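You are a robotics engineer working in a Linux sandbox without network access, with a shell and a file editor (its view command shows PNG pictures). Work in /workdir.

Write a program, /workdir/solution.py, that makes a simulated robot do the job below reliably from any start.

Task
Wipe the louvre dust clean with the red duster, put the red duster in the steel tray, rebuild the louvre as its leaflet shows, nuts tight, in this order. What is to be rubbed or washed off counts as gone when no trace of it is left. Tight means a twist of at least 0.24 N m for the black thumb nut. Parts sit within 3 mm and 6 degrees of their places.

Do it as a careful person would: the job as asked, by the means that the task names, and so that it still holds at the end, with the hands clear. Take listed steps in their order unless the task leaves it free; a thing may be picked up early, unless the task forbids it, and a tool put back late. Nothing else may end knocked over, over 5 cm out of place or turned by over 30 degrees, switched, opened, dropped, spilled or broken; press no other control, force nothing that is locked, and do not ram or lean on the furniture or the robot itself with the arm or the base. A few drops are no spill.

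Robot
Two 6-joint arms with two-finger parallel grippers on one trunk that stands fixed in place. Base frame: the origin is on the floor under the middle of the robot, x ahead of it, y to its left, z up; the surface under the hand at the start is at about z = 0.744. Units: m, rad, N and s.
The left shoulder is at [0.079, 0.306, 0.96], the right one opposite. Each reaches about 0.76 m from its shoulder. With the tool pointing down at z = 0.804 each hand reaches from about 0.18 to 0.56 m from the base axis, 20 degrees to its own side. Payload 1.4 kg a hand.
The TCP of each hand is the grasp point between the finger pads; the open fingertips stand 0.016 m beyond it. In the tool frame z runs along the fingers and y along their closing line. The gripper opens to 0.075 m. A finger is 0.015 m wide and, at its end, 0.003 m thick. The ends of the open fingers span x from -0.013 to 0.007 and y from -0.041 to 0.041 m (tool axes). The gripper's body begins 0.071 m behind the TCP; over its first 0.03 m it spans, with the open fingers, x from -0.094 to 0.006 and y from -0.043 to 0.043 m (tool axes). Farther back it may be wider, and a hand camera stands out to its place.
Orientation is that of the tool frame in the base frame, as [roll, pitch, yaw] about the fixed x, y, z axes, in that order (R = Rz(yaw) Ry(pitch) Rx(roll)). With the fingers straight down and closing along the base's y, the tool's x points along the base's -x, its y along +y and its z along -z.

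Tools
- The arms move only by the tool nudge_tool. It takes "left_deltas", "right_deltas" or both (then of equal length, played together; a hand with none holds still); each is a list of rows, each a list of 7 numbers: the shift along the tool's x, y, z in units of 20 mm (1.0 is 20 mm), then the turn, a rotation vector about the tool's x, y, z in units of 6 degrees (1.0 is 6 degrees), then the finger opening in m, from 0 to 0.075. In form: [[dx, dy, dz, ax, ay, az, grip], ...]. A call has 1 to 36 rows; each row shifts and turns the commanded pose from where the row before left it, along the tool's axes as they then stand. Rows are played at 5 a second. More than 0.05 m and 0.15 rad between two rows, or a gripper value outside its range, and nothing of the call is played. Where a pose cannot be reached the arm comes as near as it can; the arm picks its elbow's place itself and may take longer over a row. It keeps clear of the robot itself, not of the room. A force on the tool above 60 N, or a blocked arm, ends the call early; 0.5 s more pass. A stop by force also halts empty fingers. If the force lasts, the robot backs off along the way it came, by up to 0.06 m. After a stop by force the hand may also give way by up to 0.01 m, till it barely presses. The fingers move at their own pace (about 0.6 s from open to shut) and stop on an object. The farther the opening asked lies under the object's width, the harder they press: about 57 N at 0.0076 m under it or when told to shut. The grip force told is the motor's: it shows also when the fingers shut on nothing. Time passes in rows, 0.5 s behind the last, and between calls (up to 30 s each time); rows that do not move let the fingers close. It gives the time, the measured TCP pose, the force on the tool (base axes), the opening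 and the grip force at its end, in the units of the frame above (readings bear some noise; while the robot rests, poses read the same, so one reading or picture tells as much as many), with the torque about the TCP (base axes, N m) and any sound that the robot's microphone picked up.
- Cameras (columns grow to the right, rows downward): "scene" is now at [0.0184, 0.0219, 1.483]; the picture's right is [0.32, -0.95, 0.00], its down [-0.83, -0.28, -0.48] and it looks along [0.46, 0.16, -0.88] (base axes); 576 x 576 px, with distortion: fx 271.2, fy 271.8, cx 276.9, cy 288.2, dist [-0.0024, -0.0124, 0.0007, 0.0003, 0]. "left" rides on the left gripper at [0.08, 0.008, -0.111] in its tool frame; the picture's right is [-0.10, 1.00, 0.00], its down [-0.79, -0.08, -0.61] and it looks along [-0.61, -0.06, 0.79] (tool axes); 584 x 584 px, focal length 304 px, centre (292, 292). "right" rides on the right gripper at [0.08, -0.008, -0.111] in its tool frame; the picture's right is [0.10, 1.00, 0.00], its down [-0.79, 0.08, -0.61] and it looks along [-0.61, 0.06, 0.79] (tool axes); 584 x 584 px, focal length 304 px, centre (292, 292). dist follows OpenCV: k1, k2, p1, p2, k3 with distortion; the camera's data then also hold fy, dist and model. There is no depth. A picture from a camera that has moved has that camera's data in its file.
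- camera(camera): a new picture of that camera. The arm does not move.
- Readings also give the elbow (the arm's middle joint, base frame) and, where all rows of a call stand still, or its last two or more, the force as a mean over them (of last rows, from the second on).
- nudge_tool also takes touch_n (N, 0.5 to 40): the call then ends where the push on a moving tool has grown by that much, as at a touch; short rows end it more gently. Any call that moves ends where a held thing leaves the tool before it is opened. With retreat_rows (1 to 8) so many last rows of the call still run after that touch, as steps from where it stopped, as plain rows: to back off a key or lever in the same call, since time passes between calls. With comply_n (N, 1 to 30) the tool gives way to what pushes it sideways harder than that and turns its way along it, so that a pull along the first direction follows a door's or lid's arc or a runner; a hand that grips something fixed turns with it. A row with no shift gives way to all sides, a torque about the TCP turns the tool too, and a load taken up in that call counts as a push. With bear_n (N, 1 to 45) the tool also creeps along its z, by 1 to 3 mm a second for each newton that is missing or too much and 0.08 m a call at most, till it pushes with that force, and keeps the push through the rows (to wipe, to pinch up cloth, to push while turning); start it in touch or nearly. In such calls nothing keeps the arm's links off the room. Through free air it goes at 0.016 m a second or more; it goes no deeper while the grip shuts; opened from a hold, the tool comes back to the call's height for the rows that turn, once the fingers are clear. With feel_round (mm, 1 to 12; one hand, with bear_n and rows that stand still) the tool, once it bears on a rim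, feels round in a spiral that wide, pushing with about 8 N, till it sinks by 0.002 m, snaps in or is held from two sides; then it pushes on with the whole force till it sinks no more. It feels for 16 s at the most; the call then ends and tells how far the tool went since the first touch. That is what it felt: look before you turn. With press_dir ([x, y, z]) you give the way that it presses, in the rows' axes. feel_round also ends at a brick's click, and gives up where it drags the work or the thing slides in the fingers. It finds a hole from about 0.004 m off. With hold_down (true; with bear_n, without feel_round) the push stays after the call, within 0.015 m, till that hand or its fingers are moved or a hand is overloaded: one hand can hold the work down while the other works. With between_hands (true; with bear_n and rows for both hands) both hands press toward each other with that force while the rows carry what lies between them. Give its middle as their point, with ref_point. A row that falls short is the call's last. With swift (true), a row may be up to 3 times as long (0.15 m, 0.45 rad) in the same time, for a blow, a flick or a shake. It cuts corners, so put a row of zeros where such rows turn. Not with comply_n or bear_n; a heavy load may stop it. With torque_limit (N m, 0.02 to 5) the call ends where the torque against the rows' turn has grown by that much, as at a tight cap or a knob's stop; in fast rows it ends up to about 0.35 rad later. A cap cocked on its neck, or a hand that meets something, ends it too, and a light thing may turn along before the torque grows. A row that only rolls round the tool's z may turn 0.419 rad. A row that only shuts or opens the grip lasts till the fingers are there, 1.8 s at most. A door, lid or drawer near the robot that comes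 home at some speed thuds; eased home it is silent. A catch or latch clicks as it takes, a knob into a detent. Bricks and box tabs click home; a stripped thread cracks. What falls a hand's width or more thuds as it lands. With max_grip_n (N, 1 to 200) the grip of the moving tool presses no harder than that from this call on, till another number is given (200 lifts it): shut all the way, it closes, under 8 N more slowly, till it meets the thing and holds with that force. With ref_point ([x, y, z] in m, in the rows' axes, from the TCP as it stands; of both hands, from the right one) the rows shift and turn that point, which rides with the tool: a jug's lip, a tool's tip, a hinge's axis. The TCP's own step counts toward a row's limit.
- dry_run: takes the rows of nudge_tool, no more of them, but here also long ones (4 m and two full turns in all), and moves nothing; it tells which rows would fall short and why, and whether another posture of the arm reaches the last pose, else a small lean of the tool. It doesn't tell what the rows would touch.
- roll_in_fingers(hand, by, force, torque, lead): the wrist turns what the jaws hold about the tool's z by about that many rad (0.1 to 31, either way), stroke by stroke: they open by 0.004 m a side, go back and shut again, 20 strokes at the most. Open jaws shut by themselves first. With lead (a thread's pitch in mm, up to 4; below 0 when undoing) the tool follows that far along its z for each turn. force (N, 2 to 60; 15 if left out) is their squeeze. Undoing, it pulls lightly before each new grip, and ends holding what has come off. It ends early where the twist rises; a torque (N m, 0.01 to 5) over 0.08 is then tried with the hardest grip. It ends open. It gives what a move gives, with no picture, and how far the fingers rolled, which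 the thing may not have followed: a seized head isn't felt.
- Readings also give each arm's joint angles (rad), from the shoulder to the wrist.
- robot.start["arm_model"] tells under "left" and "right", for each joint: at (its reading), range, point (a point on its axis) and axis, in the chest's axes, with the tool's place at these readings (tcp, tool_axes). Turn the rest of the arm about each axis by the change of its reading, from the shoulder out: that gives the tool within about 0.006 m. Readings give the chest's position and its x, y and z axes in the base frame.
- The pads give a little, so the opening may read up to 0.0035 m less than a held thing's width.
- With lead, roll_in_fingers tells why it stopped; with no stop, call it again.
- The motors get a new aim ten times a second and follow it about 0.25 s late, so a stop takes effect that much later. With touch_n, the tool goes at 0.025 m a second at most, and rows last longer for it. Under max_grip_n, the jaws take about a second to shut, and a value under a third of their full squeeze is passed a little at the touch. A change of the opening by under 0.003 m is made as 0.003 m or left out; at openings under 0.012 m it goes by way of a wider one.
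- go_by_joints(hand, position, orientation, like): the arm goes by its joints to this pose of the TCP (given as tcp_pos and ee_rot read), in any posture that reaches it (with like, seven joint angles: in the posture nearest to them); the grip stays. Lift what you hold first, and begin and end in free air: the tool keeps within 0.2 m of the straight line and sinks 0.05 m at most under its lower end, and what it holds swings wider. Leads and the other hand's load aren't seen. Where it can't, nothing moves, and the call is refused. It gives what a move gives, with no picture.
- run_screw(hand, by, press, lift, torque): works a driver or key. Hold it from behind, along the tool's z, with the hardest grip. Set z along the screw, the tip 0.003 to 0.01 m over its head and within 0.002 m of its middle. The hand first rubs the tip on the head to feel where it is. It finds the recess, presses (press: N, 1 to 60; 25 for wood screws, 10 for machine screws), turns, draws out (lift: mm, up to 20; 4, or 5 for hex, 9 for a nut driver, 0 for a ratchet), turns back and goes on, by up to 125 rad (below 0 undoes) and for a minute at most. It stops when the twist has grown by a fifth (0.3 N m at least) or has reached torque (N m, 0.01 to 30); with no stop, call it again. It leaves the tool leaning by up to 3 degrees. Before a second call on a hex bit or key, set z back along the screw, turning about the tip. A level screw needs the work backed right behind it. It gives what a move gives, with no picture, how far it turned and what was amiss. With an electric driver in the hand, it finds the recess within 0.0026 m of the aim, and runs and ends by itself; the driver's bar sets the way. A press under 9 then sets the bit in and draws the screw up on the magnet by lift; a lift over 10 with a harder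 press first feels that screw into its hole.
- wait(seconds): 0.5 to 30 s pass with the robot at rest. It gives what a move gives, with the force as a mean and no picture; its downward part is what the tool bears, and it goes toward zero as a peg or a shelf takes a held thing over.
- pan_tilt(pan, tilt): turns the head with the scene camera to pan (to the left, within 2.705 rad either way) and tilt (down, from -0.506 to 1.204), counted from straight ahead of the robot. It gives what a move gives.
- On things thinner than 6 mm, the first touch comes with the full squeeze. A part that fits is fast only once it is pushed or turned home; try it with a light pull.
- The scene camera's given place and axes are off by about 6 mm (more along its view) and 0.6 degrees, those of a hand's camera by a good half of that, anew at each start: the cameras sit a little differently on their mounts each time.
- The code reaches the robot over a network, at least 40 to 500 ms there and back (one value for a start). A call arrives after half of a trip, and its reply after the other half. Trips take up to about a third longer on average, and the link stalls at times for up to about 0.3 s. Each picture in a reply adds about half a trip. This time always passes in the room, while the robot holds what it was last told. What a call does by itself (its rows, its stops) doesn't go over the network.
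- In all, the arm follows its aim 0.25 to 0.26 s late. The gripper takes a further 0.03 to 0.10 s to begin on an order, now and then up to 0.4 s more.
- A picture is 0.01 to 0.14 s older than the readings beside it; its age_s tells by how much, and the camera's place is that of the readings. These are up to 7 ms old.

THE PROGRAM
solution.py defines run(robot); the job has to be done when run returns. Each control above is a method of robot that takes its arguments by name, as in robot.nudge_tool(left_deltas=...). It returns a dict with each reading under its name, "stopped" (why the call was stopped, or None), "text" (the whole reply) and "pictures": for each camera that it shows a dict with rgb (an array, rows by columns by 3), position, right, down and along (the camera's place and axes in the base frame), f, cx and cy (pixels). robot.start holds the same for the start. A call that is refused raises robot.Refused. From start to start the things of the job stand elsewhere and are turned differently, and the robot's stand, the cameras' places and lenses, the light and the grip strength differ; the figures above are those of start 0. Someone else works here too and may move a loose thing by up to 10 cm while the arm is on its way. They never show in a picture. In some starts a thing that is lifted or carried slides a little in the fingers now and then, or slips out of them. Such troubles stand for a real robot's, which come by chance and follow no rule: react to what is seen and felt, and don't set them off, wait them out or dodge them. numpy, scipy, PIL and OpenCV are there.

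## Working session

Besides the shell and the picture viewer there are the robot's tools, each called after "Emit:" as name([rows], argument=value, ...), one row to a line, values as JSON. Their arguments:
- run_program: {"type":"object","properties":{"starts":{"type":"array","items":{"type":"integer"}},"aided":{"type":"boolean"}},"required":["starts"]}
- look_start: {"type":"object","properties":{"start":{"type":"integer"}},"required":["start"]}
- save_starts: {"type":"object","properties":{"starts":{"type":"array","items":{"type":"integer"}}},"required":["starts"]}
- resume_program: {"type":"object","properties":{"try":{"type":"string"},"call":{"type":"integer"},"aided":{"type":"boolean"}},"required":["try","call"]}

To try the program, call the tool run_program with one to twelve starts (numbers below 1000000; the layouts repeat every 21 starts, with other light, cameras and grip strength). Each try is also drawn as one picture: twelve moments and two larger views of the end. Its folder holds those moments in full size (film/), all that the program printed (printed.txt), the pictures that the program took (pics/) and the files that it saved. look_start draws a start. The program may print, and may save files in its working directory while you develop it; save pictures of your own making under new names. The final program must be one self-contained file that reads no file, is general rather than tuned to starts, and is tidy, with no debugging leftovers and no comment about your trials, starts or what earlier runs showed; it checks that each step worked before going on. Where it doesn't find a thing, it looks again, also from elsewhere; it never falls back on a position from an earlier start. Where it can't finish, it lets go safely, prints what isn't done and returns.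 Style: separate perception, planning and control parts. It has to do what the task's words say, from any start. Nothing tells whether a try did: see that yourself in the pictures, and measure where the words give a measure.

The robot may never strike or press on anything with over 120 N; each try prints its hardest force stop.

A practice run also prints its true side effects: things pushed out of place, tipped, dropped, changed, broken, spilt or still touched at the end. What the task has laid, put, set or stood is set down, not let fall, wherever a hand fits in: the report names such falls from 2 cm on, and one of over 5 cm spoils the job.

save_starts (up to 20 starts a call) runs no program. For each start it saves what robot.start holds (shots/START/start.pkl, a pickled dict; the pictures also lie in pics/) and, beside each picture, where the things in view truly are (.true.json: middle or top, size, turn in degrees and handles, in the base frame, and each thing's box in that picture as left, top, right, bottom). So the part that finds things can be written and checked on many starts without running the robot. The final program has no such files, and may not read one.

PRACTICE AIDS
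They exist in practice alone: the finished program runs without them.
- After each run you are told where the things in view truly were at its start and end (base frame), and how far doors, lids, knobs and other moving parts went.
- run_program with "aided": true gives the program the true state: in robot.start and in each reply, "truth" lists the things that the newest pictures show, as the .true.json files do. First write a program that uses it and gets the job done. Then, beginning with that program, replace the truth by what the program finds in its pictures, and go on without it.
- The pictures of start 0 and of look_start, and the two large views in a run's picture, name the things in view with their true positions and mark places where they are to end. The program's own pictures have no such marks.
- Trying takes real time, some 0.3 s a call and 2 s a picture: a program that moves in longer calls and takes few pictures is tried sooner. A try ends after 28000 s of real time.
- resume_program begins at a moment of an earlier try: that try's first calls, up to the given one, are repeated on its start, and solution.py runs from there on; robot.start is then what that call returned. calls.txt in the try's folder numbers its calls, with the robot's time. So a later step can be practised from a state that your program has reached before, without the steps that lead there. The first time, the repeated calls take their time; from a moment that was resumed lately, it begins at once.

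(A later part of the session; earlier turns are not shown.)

View /workdir/v/a.png

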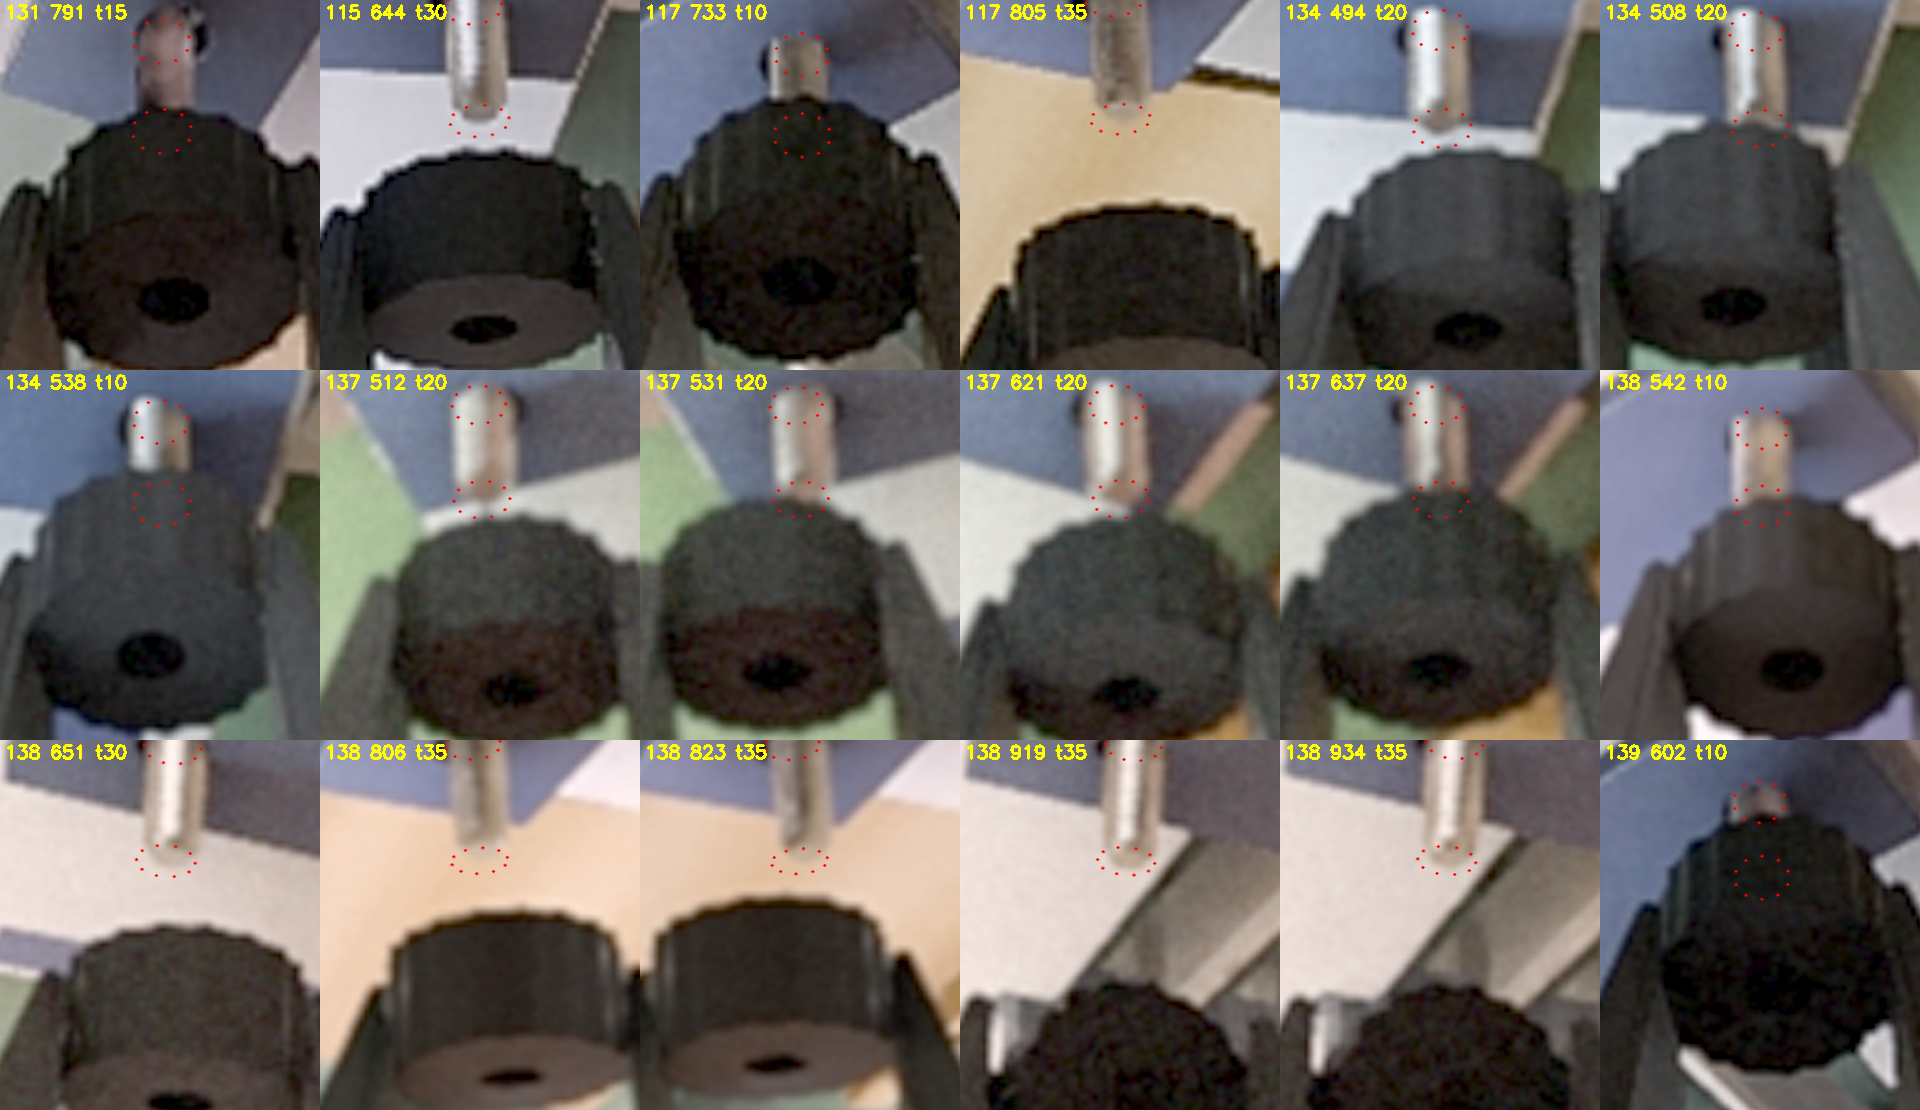

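```bash
cd /workdir/dev && cat log.py | head -90; cat > t55.py <<'E'
import glob,re,sys,numpy as np
np.set_printoptions(precision=1,suppress=True,linewidth=200)
num=lambda s:[float(x) for x in re.findall(r'-?\d+\.?\d*',s)]
R=[]
for f in sorted(glob.glob('/workdir/keep/03[139]*/log.txt')+glob.glob('/workdir/keep/04*/log.txt')):
    g=h=None;ps=[]
    for l in open(f):
        m=re.match(r'\[(\d+)\] +(.*)',l)
        if not m: continue
        n,t=int(m[1]),re.sub(' +',' ',m[2])
        if t.startswith('grasp'): g=num(t.split('->')[1]);g0=num(t.split('->')[0])
        if t.startswith('held'): h=(n,t);ps=[]
        if t.startswith('press'): ps.append(num(t))
        if re.match(r'in \w+ nut',t) and "'true'" in h[1]:
            T=num(h[1].split("'true'")[1].split('mine')[0]);M=num(h[1].split('mine')[1]);mo=num(h[1].split('[')[1].split(']')[0])
            e=np.array(M[:3])-T[:3]
            if np.linalg.norm(e)<12:
                a=np.radians(M[3]);e[:2]=np.array([[np.cos(a),np.sin(a)],[-np.sin(a),np.cos(a)]])@e[:2]
                print(f.split('/')[3],h[0],'t',g[4],'ok' if 'True' in t else 'NO',len(ps),'err',e,'tilt',T[3:],'mot',mo[3:],ps[0])
E
python t55.py | sort -k5,6 | cut -c1-150
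```

```text
import pickle as _pk,time as _time,os as _os,traceback as _tb
np.set_printoptions(precision=2,suppress=True,linewidth=200)
SC=np.array([57.3]*3+[1000]*3)
_LOG=open('log.txt','w');_N=[0];_PICS=[];_T0=_time.time();_CELL=[None]
def LOG(*a): print(f'[{_N[0]}]',*a,file=_LOG,flush=True)
def P6(T): return np.r_[place_of(T)*1000,yaw_of(T)/DEG].round(1)
def TL(T):
    R=T[:3,:3];yaw=np.arctan2(-R[0,1],R[1,1]);return f'{(place_of(T)*1000).round(1)} yaw {yaw/DEG:.1f} tilt {np.arcsin(np.clip(-R[2,0],-1,1))/DEG:.1f} roll {np.arcsin(R[2,1])/DEG:.1f}'
class Spy:
    def __init__(s,robot): s.r=robot;s.start=robot.start;s.Refused=robot.Refused;s.truth={};s.t=0;s.last=robot.start;s.note(robot.start)
    def note(s,r):
        s.t=r.get('t',s.t)
        for t in r.get('truth',[]): s.truth[(t['name'],tuple(np.round(t.get('centre') or t['top'],2)))]=t
    def watch(s,r):
        c=_CELL[0];old=s.__dict__.setdefault('seen',[])
        for t in r.get('truth',[]):
            if not c or t['name'] in('red duster','louvre dust'): continue
            p=apply(c.base,[t.get('centre') or t['top']])[0];same=[o for o in old if o[0]==t['name'] and norm(o[1]-p)<0.013]
            o=min(same,key=lambda o:norm(o[1]-p)) if same else None
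            if o is None: old.append([t['name'],p])
            elif norm(o[1]-p)>0.002:
                if p[2]<-0.008 and o[1][2]<-0.008 and not(abs(p[0])<.03 and abs(p[1])<.14 and 'vane' in t['name']): LOG('  MOVED',t['name'].split()[-1],(o[1]*1000).round()[:2],'by',((p-o[1])*1000).round(),t.get('tilt'))
                o[1]=p
    def __getattr__(s,n):
        f=getattr(s.r,n)
        def g(**k):
            try: r=f(**k)
            except Exception as e: LOG('REFUSED',n,e);raise
            _N[0]+=1;s.note(r);s.watch(r);s.last=r
            if r.get('stopped'): LOG('STOPPED',n,r['stopped'],{a:b for a,b in k.items() if 'deltas' not in a})
            for line in r['text'].split('\n'):
                key=line.split(':')[0]
                if not(key in r and key not in('sound',) or line.startswith(('t:','truth')) or not line.strip()) and n!='camera': LOG('TEXT',line[:300])
            return r
        return g
def wrap_method(cls,name,after):
    f=getattr(cls,name)
    def g(self,*a,**k):
        r=f(self,*a,**k);after(self,r,*a,**k);return r
    setattr(cls,name,g)
def _keep(cell,p,*a,**k):
    name=a[0].name if a and isinstance(a[0],Arm) else 'scene';arm=a[0] if name!='scene' else None
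    _PICS.append(dict(n=_N[0],cam=name,camera=p.camera,blind=np.packbits(p.blind>0),shape=p.blind.shape,white=np.median((arm.whites if arm else cell.scene_whites) or [np.ones(3)],0),tool=arm.tool if arm else None,opening=arm.opening if arm else None,things=[(t.part.name,t.place,t.fitted) for t in cell.room.things],fits=[]));p.rec=_PICS[-1];_CELL[0]=cell
    if arm: LOG('pic',name,TL(arm.tool),'frame',getattr(p,'frame',None),'rest',arm.calibration.rest*SC)
wrap_method(Workplace,'picture',_keep);wrap_method(Workplace,'scene_picture',_keep)
def _fit(f,r,picture,shape,*a,**k):
    if shape is FRAME: picture.frame=(f.matched,f.seen)
    elif hasattr(picture,'rec') and hasattr(shape,'name'): picture.rec['fits'].append((shape.name,f.place,f.matched,f.seen))
wrap_method(Fit,'__init__',_fit)
def dump(robot,**extra):
    c=_CELL[0];_pk.dump(dict(pics=_PICS,truth=list(robot.truth.values()),base=c and c.base,table=c and c.room.table,leaflet=c and [(b.middle,b.half) for b in c.room.leaflet],**extra),open('data.pkl','wb'))
class _Pk(_pk.Pickler):
    def persistent_id(s,o):
        if isinstance(o,Spy): return 'ROBOT'
        if isinstance(o,Grip): return 'GRIPS[%s]'%s.persistent_id(o.part)
        if isinstance(o,(type,Part,Shape)):
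            for k,v in globals().items():
                if v is o and (not isinstance(o,type) or o.__module__==Box.__module__): return k
def checkpoint(obj,robot,name=''):
    with open(f'state{_N[0]}.pkl','wb') as f: _Pk(f,2).dump((obj,robot.truth))
    LOG('=== CHECKPOINT',name,'t',robot.t,'real',round(_time.time()-_T0))
def restore(robot):
    if 'RESUME' not in globals(): return None
    class U(_pk.Unpickler):
        def persistent_load(s,k): return robot if k=='ROBOT' else eval(k)
    obj,robot.truth=U(open(f'/workdir/runs/{RESUME[0]}/state{RESUME[1]}.pkl','rb')).load();_N[0]=RESUME[1];return obj
def TRUE(c,name,near):
    r=c.robot
    if not hasattr(c,'Fi'):
        d=[t for t in r.truth.values() if t['name']=='louvre dust']
        if not d: return ''
        c.Fi=pose([-0.0015,0.001,0])@inv(flat_pose(*d[0]['centre'],-yaw_of(c.base))@pose([-0.135,0,0]))
    ts=sorted([(apply(c.Fi,[t['centre']])[0],t) for t in r.last.get('truth',[]) if name in t['name'] and 'centre' in t],key=lambda x:norm(x[0]-near))[:1]
    return ['true']+[((p*1000).round(1).tolist(),t.get('tilt')) for p,t in ts]
print=lambda *a,_p=print,**k:_p(*a,**k) if k else LOG("PRINT",str(a[0])[:90])
exec(open('/workdir/dev/compat.py').read())
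039_start134 508 t 20.0 NO 2 err [ 1.9 -1.2 -2.2] tilt [0.0] mot [0.0, -0.0, 0.0] [1.5, 1.0, 6.6, 5.7]
039_start138 651 t 30.0 NO 2 err [ 6.  -2.  -0.5] tilt [0.0] mot [3.4, 0.6, 1.0] [3.5, 0.0, 6.2, 2.9]
031_start47 642 t 15.0 NO 5 err [ 1.3 -0.3  0.2] tilt [1.0] mot [1.9, -0.1, -0.4] [-0.9, 0.8, 7.5, 15.3]
031_start47 656 t 15.0 NO 5 err [0.9 1.  0.8] tilt [1.0] mot [0.3, 0.0, -0.2] [-0.3, -0.2, 7.6, 12.9]
033_start124 492 t 10.0 NO 5 err [ 1.3 -1.  -0.2] tilt [0.0] mot [2.1, -0.0, -0.5] [0.4, 0.3, 7.9, 9.0]
033_start124 512 t 10.0 NO 5 err [ 2.  -0.1 -1.1] tilt [0.0] mot [0.6, 0.1, -0.5] [-0.9, 0.1, 7.4, 4.9]
033_start131 791 t 15.0 NO 5 err [ 1.1 -1.   0.4] tilt [0.0] mot [1.2, 0.1, -0.3] [0.9, 0.2, 7.3, 10.5]
039_start115 644 t 30.0 NO 5 err [ 0.5 -0.8 -0.9] tilt [0.0] mot [3.5, 0.1, -0.0] [1.6, 0.8, 7.1, 9.8]
039_start117 733 t 10.0 NO 5 err [ 2.8  1.4 -1. ] tilt [0.0] mot [-0.9, -0.4, 0.3] [-0.9, 1.1, 6.9, 9.2]
039_start134 494 t 20.0 NO 5 err [ 1.5 -1.  -2.2] tilt [0.0] mot [3.7, 0.0, 0.4] [-0.5, -0.2, 6.5, 6.4]
039_start134 538 t 10.0 NO 5 err [ 0.3 -1.  -1.8] tilt [0.0] mot [-0.0, 0.0, -0.1] [-0.4, -0.4, 6.6, 5.6]
039_start139 602 t 10.0 NO 5 err [ 1.5  0.3 -0.7] tilt [2.0] mot [-1.1, -0.0, -0.1] [-0.6, 1.4, 7.5, 8.2]
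031_start101 568 t 10.0 ok 1 err [-0.7 -0.2  1.1] tilt [0.0] mot [-0.1, -0.0, 0.0] [-0.2, -0.5, 0.9, 2.5]
031_start101 623 t 30.0 ok 1 err [ 0.5 -1.1  1.2] tilt [0.0] mot [1.4, 0.1, 0.0] [0.7, 0.3, 1.3, 4.2]
031_start34 507 t 15.0 ok 1 err [ 1.3 -1.5 -0.9] tilt [0.0] mot [0.2, -0.3, -0.0] [0.6, -0.3, 0.8, 1.0]
031_start34 632 t 10.0 ok 1 err [ 0.3 -2.  -0.1] tilt [0.0] mot [-0.3, -0.1, -0.5] [-0.1, -0.4, 1.8, 2.5]
031_start47 688 t 10.0 ok 1 err [ 0.7 -0.8 -1. ] tilt [1.0] mot [-0.3, -0.1, -0.5] [0.7, 0.3, 0.2, 1.2]
031_start49 594 t 10.0 ok 1 err [ 0.5 -1.1  0.2] tilt [0.0] mot [0.4, -0.1, -0.3] [-0.2, -0.5, 1.4, 3.0]
031_start54 613 t 30.0 ok 1 err [ 4.4  0.4 -0.7] tilt [0.0] mot [1.7, 0.5, 0.4] [4.0, 2.1, 0.5, 0.5]
031_start54 688 t 10.0 ok 1 err [1.2 1.3 1.3] tilt [0.0] mot [0.3, 0.3, 0.0] [-0.0, 0.7, 1.6, 2.4]
031_start55 530 t 15.0 ok 1 err [ 1.5 -1.4 -0.1] tilt [0.0] mot [1.2, -0.0, -0.2] [0.6, -0.4, 1.6, 3.1]
031_start55 646 t 10.0 ok 1 err [ 0.4 -1.1  0.7] tilt [0.0] mot [0.9, -0.0, -0.6] [-0.4, -0.3, 2.4, 3.9]
031_start58 661 t 30.0 ok 1 err [ 6.1 -0.5 -1. ] tilt [0.0] mot [1.9, -0.2, -0.3] [1.5, -0.9, 0.7, -0.5]
031_start59 497 t 10.0 ok 1 err [ 0.7 -0.6  0.6] tilt [0.0] mot [-0.0, -0.0, -0.0] [0.0, -0.1, 1.6, 3.0]
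031_start59 552 t 30.0 ok 1 err [ 2.2 -2.6  0.1] tilt [1.0] mot [2.0, -0.1, -0.1] [1.4, -1.3, 2.2, 1.4]
031_start97 508 t 15.0 ok 1 err [ 1.1 -1.7 -0.2] tilt [0.0] mot [1.3, -0.1, 0.0] [0.8, -0.3, 1.9, -0.2]
031_start97 630 t 10.0 ok 1 err [ 0.1 -1.1 -0.3] tilt [1.0] mot [0.2, 0.1, -0.5] [0.1, 0.2, 1.7, 2.2]
033_start115 704 t 25.0 ok 1 err [ 0.6 -0.9  0.6] tilt [0.0] mot [2.4, 0.2, 0.0] [0.2, 0.4, 1.3, 1.7]
033_start116 404 t 10.0 ok 1 err [-0.4 -0.2  0.7] tilt [1.0] mot [0.9, 0.0, 0.0] [0.3, -0.3, 1.4, 2.9]
033_start117 659 t 30.0 ok 1 err [ 1.3 -0.8  1.2] tilt [0.0] mot [1.8, 0.1, -0.4] [1.4, -0.3, 0.4, 2.0]
033_start117 723 t 10.0 ok 1 err [ 2.1  0.7 -0.6] tilt [0.0] mot [-0.1, -0.4, 0.3] [1.1, -0.5, 0.3, 3.1]
033_start118 726 t 15.0 ok 1 err [ 1.7 -1.2 -0.2] tilt [1.0] mot [-0.6, 0.2, -0.1] [2.0, 0.1, 1.1, 0.8]
033_start118 858 t 10.0 ok 1 err [ 1.2 -1.7 -1. ] tilt [0.0] mot [0.5, 0.3, -0.4] [0.9, -0.1, 0.9, 2.0]
033_start119 475 t 10.0 ok 1 err [-0.7 -1.   1.4] tilt [1.0] mot [0.4, 0.1, -0.1] [-0.5, -0.5, 2.3, 2.2]
033_start120 544 t 30.0 ok 1 err [ 2.2 -0.8  1.6] tilt [0.0] mot [0.6, -0.3, -0.3] [1.7, 1.0, 1.6, 5.0]
033_start123 464 t 10.0 ok 1 err [ 0.3 -1.1  0.1] tilt [1.0] mot [0.2, -0.1, -0.6] [0.1, -0.1, 0.9, 2.1]
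033_start123 599 t 5.0 ok 1 err [ 1.  -1.3  0.2] tilt [1.0] mot [-0.1, 0.0, -0.6] [-0.2, 0.1, 2.0, 1.5]
033_start124 545 t 10.0 ok 1 err [ 2.1 -0.8 -1. ] tilt [0.0] mot [-0.1, 0.0, -0.6] [0.5, -0.9, 0.3, 2.2]
033_start129 562 t 30.0 ok 1 err [-0.2 -0.9  0.2] tilt [0.0] mot [4.4, 0.1, 0.0] [1.1, 1.0, 1.0, 4.9]
033_start129 626 t 40.0 ok 1 err [ 3.  -1.5  1. ] tilt [0.0] mot [0.8, 0.2, -0.7] [0.9, -0.2, 2.1, 2.4]
033_start131 805 t 15.0 ok 1 err [ 2.4 -0.7  0.2] tilt [1.0] mot [0.5, 0.0, -0.3] [-0.1, -0.2, 1.1, 7.4]
033_start133 441 t 10.0 ok 1 err [ 0.7 -1.2 -0.6] tilt [0.0] mot [0.4, -0.1, -0.3] [0.1, -0.1, 1.2, 2.6]
039_start112 505 t 10.0 ok 1 err [ 0.9 -1.2 -0.4] tilt [0.0] mot [-0.0, -0.3, 0.2] [0.6, -0.1, 1.2, 2.6]
039_start112 562 t 20.0 ok 1 err [ 1.1 -1.8  1. ] tilt [0.0] mot [-0.0, -0.3, -0.0] [0.2, 0.8, 2.1, 1.5]
039_start115 584 t 25.0 ok 1 err [ 1.3 -1.2  0.4] tilt [0.0] mot [1.2, -0.0, -0.4] [0.9, 1.4, 1.5, 3.7]
039_start115 663 t 30.0 ok 1 err [ 1.5 -0.8  0. ] tilt [0.0] mot [0.3, 0.0, -0.1] [1.5, -0.5, 1.0, 2.5]
039_start117 656 t 30.0 ok 1 err [2.2 0.1 0.4] tilt [1.0] mot [0.9, 0.2, 0.3] [1.4, 0.8, 1.8, 0.0]
039_start117 747 t 10.0 ok 1 err [ 2.8  0.6 -0.7] tilt [0.0] mot [-0.1, -0.1, 0.2] [0.4, -1.3, -0.3, -0.1]
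039_start118 664 t 10.0 ok 1 err [ 0.6 -0.8 -0.3] tilt [0.0] mot [0.3, 0.3, -0.3] [-0.4, 0.1, 1.0, 0.7]
039_start131 638 t 15.0 ok 1 err [ 2.8 -1.   0. ] tilt [1.0] mot [1.3, -0.1, -0.1] [0.5, -0.3, 0.5, 3.8]
039_start134 553 t 10.0 ok 1 err [ 0.7 -1.1 -2.2] tilt [1.0] mot [-0.0, -0.0, 0.0] [1.4, -0.4, -0.4, 0.0]
039_start134 729 t 35.0 ok 1 err [ 7.6 -1.4 -1.4] tilt [0.0] mot [3.4, -0.2, 0.8] [3.4, -1.4, 1.7, 1.4]
039_start135 473 t 10.0 ok 1 err [ 2.2  0.4 -0.9] tilt [0.0] mot [0.0, -0.0, -0.1] [0.6, -0.4, 0.3, 0.8]
039_start136 699 t 30.0 ok 1 err [ 3.8 -0.1 -1.5] tilt [1.0] mot [2.3, -0.2, -0.2] [2.9, 0.5, 1.0, 1.4]
039_start137 455 t 10.0 ok 1 err [ 2.3 -0.5 -1.6] tilt [1.0] mot [0.6, 0.0, -0.2] [0.2, -0.0, 1.0, 1.5]
039_start138 748 t 15.0 ok 1 err [ 2.  -3.7 -0.5] tilt [1.0] mot [1.0, -0.2, -0.3] [1.2, -0.6, 0.6, 1.9]
039_start139 484 t 15.0 ok 1 err [ 2.9 -0.4 -0.9] tilt [0.0] mot [0.3, -0.1, 0.3] [1.6, -0.3, 1.5, 0.7]
039_start139 618 t 10.0 ok 1 err [ 1.4 -0.1 -1.1] tilt [2.0] mot [0.0, 0.0, -0.0] [0.6, -0.6, 0.4, 4.6]
039_start140 650 t 35.0 ok 1 err [ 4.8 -1.1 -0.5] tilt [1.0] mot [3.8, 0.0, 0.9] [1.9, -0.9, 0.9, 1.8]
031_start100 503 t 30.0 ok 2 err [ 1.7 -1.7  1.2] tilt [1.0] mot [1.9, 0.1, -0.2] [3.5, -2.5, 9.0, 3.6]
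031_start46 498 t 30.0 ok 2 err [-0.7 -1.3  1.9] tilt [0.0] mot [1.1, 0.1, -0.8] [4.9, -1.7, 9.0, 3.8]
031_start46 731 t 35.0 ok 2 err [ 0.4 -1.7  1.1] tilt [1.0] mot [0.7, 0.1, -0.6] [3.4, -4.2, 8.1, 1.7]
031_start49 649 t 20.0 ok 2 err [ 0.6 -1.2  1.4] tilt [0.0] mot [0.1, -0.0, -0.2] [0.4, -1.5, 9.4, 7.0]
031_start76 750 t 15.0 ok 2 err [ 1.5 -1.6 -0.8] tilt [0.0] mot [0.8, 0.0, -0.2] [0.9, -0.7, 7.3, 3.7]
031_start76 871 t 10.0 ok 2 err [ 1.5 -2.2 -1.4] tilt [0.0] mot [0.9, 0.1, -0.3] [-0.4, -0.0, 7.2, 9.8]
033_start120 665 t 10.0 ok 2 err [ 1.6 -1.2  1. ] tilt [0.0] mot [0.4, -0.2, 0.1] [0.2, -0.7, 8.0, 3.3]
033_start127 526 t 10.0 ok 2 err [-0.2 -0.7 -0.3] tilt [0.0] mot [1.4, -0.1, 0.1] [-0.8, -0.3, 8.3, 7.0]
033_start133 504 t 20.0 ok 2 err [ 1.  -1.1  0.4] tilt [0.0] mot [0.4, -0.2, -0.4] [1.6, -2.0, 8.4, 2.7]
039_start118 536 t 15.0 ok 2 err [ 2.1 -1.9 -2.1] tilt [0.0] mot [0.5, 0.0, 0.4] [1.2, -1.3, 6.6, 1.5]
039_start136 638 t 25.0 ok 2 err [ 3.5 -1.4 -1.3] tilt [1.0] mot [0.7, -0.3, -0.4] [2.4, -1.4, 7.0, 3.7]
039_start138 672 t 30.0 ok 2 err [ 5.8 -2.2 -1.3] tilt [0.0] mot [-0.4, 0.3, 0.3] [3.2, 0.2, 5.3, 1.2]
039_start140 459 t 10.0 ok 2 err [ 0.4 -0.7 -0.2] tilt [0.0] mot [0.1, 0.2, -0.1] [1.2, -0.4, 7.7, 6.2]
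```

```bash
cd /workdir && grep -l feel_round dev/*.py; grep -n "^def circle" -A 5 src/*.py | cut -d- -f3-; grep -n "def heading_to" -A 4 src/*.py| cut -d- -f3-; cat src/65_grasps.py | sed -n 1,135p
```

```text
dev/x1.py
src/20_shapes.py:24:def circle(radius, middle=(0, 0), count=24):
    angles = np.arange(count) * 2 * np.pi / count
    return middle + radius * np.c_[np.cos(angles), np.sin(angles)]


def along_edges(edges, step, least=1):
src/65_grasps.py:123:def heading_to(calibration, point):
    outward = point - place_of(calibration.root)
    return np.arctan2(outward[1], outward[0])




# ======================================================================================================
# Planning: how to hold a part
# ======================================================================================================


class Grip:
    """How one kind of part may be held: how far from its middle, with how much room, how hard, at what roll and depth.

    The hand may roll aside to reach farther: a little for a part that goes straight to its seat, more for one that
    is only put down elsewhere. A tall part then squares up between the pads, a wide one stays as it lies.
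    """

    PAD = np.array([-0.5, 0, 11]) * MM
    TILTS = np.arange(-20, 41, 5) * DEG

    def __init__(self, part, offsets, room, force, ways, rough_ways=(), turns=2):
        self.part, self.force, self.depth = part, force, ways[0][1] * MM
        self.ways, self.rough_ways = (sorted({(side * roll * DEG, depth * MM) for roll, depth in pairs for side in (-1, 1)})
                                      for pairs in (ways, [*ways, *rough_ways]))
        self.opening, self.squares_up = part.size[1] + room * MM, part.size[2] > part.size[1]
        self.turns = pose(rotation=rot_about(2, np.arange(turns) * 2 * np.pi / turns))
        self.tips = np.vstack(Hand.fingers(Hand.FINGER_BLOCKS[0], part.size[1]))
        self.offsets, self.tilts = grid(np.array(offsets) * MM, self.TILTS)
        self.costs = 2 * (self.tilts - 8 * DEG) ** 2 + 4 * np.maximum(-self.tilts, 0) + np.abs(self.offsets - self.offsets[0]) / 0.04

    def between_pads(self, place, opening):
        """The part's pose in tool axes once the pads have shut on it. The opening tells how far it has squared up."""
        width, height = self.part.size[1:]
        along, roll = place[:3, 0] * [1, 0, 1] / np.hypot(place[0, 0], place[2, 0]), place[1, 2]
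        if self.squares_up:
            roll = np.sign(roll) * np.clip((opening - width) / (0.8 * height), 0, abs(roll))
        up = np.sign(place[1, 1]) * np.cross(along, (0, 1, 0)) * np.sqrt(1 - roll ** 2) + (0, roll, 0)
        return pose([place[0, 3], roll * height / 2, place[2, 3]], np.c_[along, np.cross(up, along), up])

    def holds(self, roll=0.0, depth=None):
        """The tool's poses in the part's axes."""
        axes = tool_axes(0.0, self.tilts, roll)
        position = np.outer(self.offsets, [-1, 0, 0]) - axes @ self.PAD
        position[:, 2] = -(depth or self.depth) - (axes @ self.tips.T)[:, 2].min(1)
        return pose(position, axes)


GRIPS = {grip.part: grip for grip in (
    Grip(VANE, offsets=(28, 15, 0, -15, -30), room=18, force=200, ways=[(0, 21)]),
    Grip(BAR, offsets=(70, 98, 42, 122), room=15, force=200, ways=[(0, 13), (9, 13), (18, 14)], rough_ways=[(27, 14), (36, 14)]),
    Grip(STRIP, offsets=(72, 44, 14, 126, 140), room=14, force=200, ways=[(0, 9), (5, 11)], rough_ways=[(0, 5), (11, 13), (17, 16)]),
    Grip(NUT, offsets=(0,), room=12, force=35, ways=[(0, 11)], turns=24))}
HOVER = 0.06


def hand_costs(room, calibration, tools, opening, without, hover=HOVER):
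    """How awkward it is to come down to each tool pose; infinite where it cannot be done."""
    flat, without = tools.reshape(-1, 4, 4), [*without, *room.idle_arm]
    joints = calibration.rough_joints(np.stack([flat, raised(flat, hover)]))
    slack = calibration.kinematics.slack(joints).min(0)
    reached = (slack > 0.03) & (norm(place_of(flat)[:, :2] - place_of(calibration.root)[:2]) > 0.16)
    costs = np.where(reached, 1.5 * soft(-slack, -0.25, 0) ** 2 + 0.2 * joints[0, :, 5] ** 2, np.inf)
    if reached.any():
        gaps = np.min([room.clearance(raised(flat[reached], height), opening, without, table=False)
                       for height in (0, 0.015, hover)], 0)
        costs[reached] += np.where(gaps > 0.0005, 3 * soft(-gaps, -0.007, 0) ** 2, np.inf)
    return costs.reshape(tools.shape[:-2])


class Grasp:
    """The best way for one arm to take a thing so that it can be set down at one of the goals."""

    def __init__(self, room, arm, thing, goals, rough=False):
        self.arm, self.thing, self.grip, self.cost = arm, thing, GRIPS[thing.part], np.inf
        grip = self.grip
        goals = (np.array(goals)[:, None] @ grip.turns).reshape(-1, 4, 4)
        for roll, depth in grip.rough_ways if rough else grip.ways:
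            holds, overhang = grip.holds(roll, depth), max(depth - thing.part.size[2], 0)
            ends = raised(goals[:, None] @ (grip.holds() if grip.squares_up else holds), max(0.003, overhang + 0.0015))
            starts = (thing.place @ grip.turns)[:, None] @ holds
            here = hand_costs(room, arm.calibration, starts, grip.opening, [thing])
            here[apply(starts, grip.tips)[..., 2].min(-1) < TABLE - 0.002] = np.inf
            there = hand_costs(room, arm.calibration, ends, thing.part.size[1] + 0.008, [thing])
            costs = here.min(0) + there.min(0) + grip.costs + 8 * abs(roll) + 3 * (depth < grip.depth)
            best = costs.argmin()
            if costs[best] < self.cost:
                self.cost, self.hold, self.overhang = costs[best], holds[best], overhang
                self.turn, self.goal = grip.turns[here[:, best].argmin()], goals[there[:, best].argmin()]

    @property
    def tool(self):
        return self.thing.place @ self.turn @ self.hold


def best_grasp(room, arms, things, goals, rough=False):
    """The cheapest grasp of any of the things, with a preference for the arm that is at work."""
    return min((Grasp(room, arm, thing, goals, rough) for arm in arms for thing in things),
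               key=lambda grasp: grasp.cost + 0.8 * grasp.arm.parked)


def free_spots(room, calibrations, room_needed, without=(), most=4):
    """A few bare places on the table, well apart from each other and as handy as can be for all these arms."""
    points = np.stack(grid(np.arange(-0.08, 0.31, 0.02), span(0.54, 0.02), [TABLE]), -1)
    blocks = room.leaflet + room.low_blocks(without) + [Box.between(-0.1, 0.1, -0.15, 0.15, TABLE, 0)]
    points = points[room.distance(points[:, None], blocks, 1.0) > room_needed]
    costs = np.max([np.abs(norm((points - place_of(calibration.root))[:, :2]) - 0.38) for calibration in calibrations], 0)
    spots = []
    for point in points[np.argsort(costs + 0.3 * norm(points))]:
        if len(spots) < most and all(norm(point - spot) > 0.06 for spot in spots):
            spots.append(point)
    return spots


def stopovers(room, arms, part, goals):
    """Places where a part can be put down on its way, and from which a hand gets it to one of the goals."""
    if part is NUT:
        spots = np.array([(-0.129, v, TABLE) for v in (-0.06, 0, 0.06)])
        spots = [*spots[room.distance(spots[:, None], room.low_blocks()) > 0.025]]
        places = [pose(spot + NUT.size[2] * UP) for spot in spots + free_spots(room, [arm.calibration for arm in arms], 0.035, most=6)]
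    else:
        shifts = {STRIP: (0, -0.042, 0.042), BAR: (0,)}.get(part, ())
        places = [flat_pose(u, v, part.size[2], np.pi / 2) for u in (-0.04, 0.04) for v in shifts]
    return [place for place in places if np.isfinite(best_grasp(room, arms, [Thing(part, place, astray=True)], goals).cost)]


def heading_to(calibration, point):
    outward = point - place_of(calibration.root)
    return np.arctan2(outward[1], outward[0])


def within_reach(calibration, tool):
    """The pose, drawn toward the shoulder as far as it takes to reach it."""
    inward = -rot_about(2, heading_to(calibration, place_of(tool)))[:, 0]
    tools = shifted(tool, np.outer(np.arange(0, 0.2, 0.005), inward))
    return tools[np.argmax(calibration.kinematics.slack(calibration.rough_joints(tools)) > 0.03)]


def lifted(room, calibration, tool, load):
```

```bash
cd /workdir && cat > dev/x6.py <<'E'
import random
_R=random.Random(_os.urandom(4))
def _rub(arm,tool,point,track,force):
    yaw=np.arctan2(-tool[0,1],tool[1,1])
    arm.play(arm.led(shifted(tool,track@rot_about(2,yaw)[:,:2].T))+arm.strain(point,-force*UP))
def _spiral(r0,r1,n,per):
    a=np.arange(n)*2*np.pi/per;return np.linspace(r0,r1,n)[:,None]*MM*np.c_[np.cos(a),np.sin(a)]
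def _state(arm,tool,point,seat):
    miss=(apply(arm.tool,[point])-apply(tool,[point]))[0]
    if miss[2]>=seat.entry-0.0048: return 'top',miss
    return ('in' if norm(miss[:2])<0.009 and miss[2]>seat.rest-0.003 else 'off'),miss
def _pr(arm,tool,seat): arm.press(shifted(tool,np.r_[arm.miss(tool)[3:5],seat.entry-0.01]))
def _top(arm,tool): return raised(tool,arm.miss(tool)[5]+0.001)
def sA(arm,tool,point,seat): arm.comb(_top(arm,tool),point,0.004);_pr(arm,tool,seat)
def sB(arm,tool,point,seat): _rub(arm,_top(arm,tool),point,_spiral(1,8,36,8),6);_pr(arm,tool,seat)
def sC(arm,tool,point,seat):
    for r0,r1 in ((1,5),(5,8),(8,11)):
        _rub(arm,raised(tool,_H['top']),point,_spiral(r0,r1,24,8),8)
        if _state(arm,tool,point,seat)[0]!='top': break
    _H['k']=r1;_pr(arm,tool,seat)
def sD(arm,tool,point,seat):
    ax=rot_about(2,np.arctan2(-tool[0,1],tool[1,1]))[:,:2]
    for _H['k'],o in enumerate([(2.5,0),(-2.5,0),(1.2,2.2),(1.2,-2.2),(-1.2,2.2),(-1.2,-2.2),(5,0),(-5,0)]):
        t=shifted(tool,ax@o*MM)
        arm.play(arm.led(np.array([raised(arm.tool,0.006),*raised(t,np.array([0.022,0.028,0.023,0.018,0.014,0.009,0.004]))])))
        if _state(arm,tool,point,seat)[0]!='top': break
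def sE(arm,tool,point,seat):
    for a,b in ((0,5),(0,-5)):
        _rub(arm,raised(tool,_H['top']),point,_spiral(4,4,36,6)+np.outer(np.linspace(a,b,36),[MM,0]),6)
        if _state(arm,tool,point,seat)[0]!='top': break
    _H['k']=b;_pr(arm,tool,seat)
def sF(arm,tool,point,seat):
    arm.play(arm.led(np.array([raised(tool,_H['top'])]*2)))
    arm.play([arm.aimed_joints]*3,may_stop=True,feel_round=7,bear_n=8,press_dir=(-tool[2,:3]).tolist());arm.aim=arm.reading;arm.anchor();_pr(arm,tool,seat)
def _nutloop(j,goal,key):
    f=j.fitter;seat=SEATS[NUT]
    if not f.holding: j.fetch(NUT,goal)
    arm=f.grasp.arm;fresh=True
    while _H.setdefault(key,0)<REPS:
        if fresh: f.carry(seat.clear+0.012)
        hold=inv(f.in_hand@seat.key);ent=f.grasp.goal@seat.key@pose([seat.bias,0,0])@hold;point=place_of(inv(hold))
        if fresh: arm.poise(raised(ent,seat.clear+0.004),point,seat.play)
        _H[key]+=1;e=np.array([_R.choice([-1,1])*_R.uniform(1,ERR[0]),_R.uniform(-1,1)*ERR[1],0])
        tool=shifted(ent,f.grasp.goal[:3,:3]@e*MM)
        arm.glide(raised(tool,seat.clear+0.016),step=0.008);arm.glide(raised(tool,seat.clear+0.004));arm.press(raised(tool,seat.entry-0.01))
        s,m=_state(arm,tool,point,seat);name='-';_H['k']='';m0=m
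        if s=='top':
            _H['top']=arm.miss(tool)[5]+0.001;name=_R.choice(WAYS);globals()['s'+name](arm,tool,point,seat);s,m=_state(arm,tool,point,seat)
        G=f.grasp.goal[:3,:3]
        LOG('RESULT',name,s,'k',_H['k'] or 0,'tilt',round(np.arcsin(-tool[2,0])/DEG),'reach',round(norm((place_of(tool)-place_of(arm.calibration.root))[:2])*1000),'e',e.round(1)[:2],'first',(m0@G*1000+e).round(1),'end',(m@G*1000+e).round(1),'key',key)
        arm.glide(raised(arm.tool,0.02),step=0.008);fresh=s=='off'
    f.put_aside()
Job.nutloop=_nutloop
Job.finish=lambda j:None
STEPS=lambda s:s[:1]+[('nut loop','nutloop',g,i) for i,g in enumerate(Job.NUT_GOALS)]
E
python dev/build.py log.py job.py "GOON=1" "REPS=9;ERR=(4,2);WAYS='ABCDEF'" x6.py
```

```text
(no output)
```

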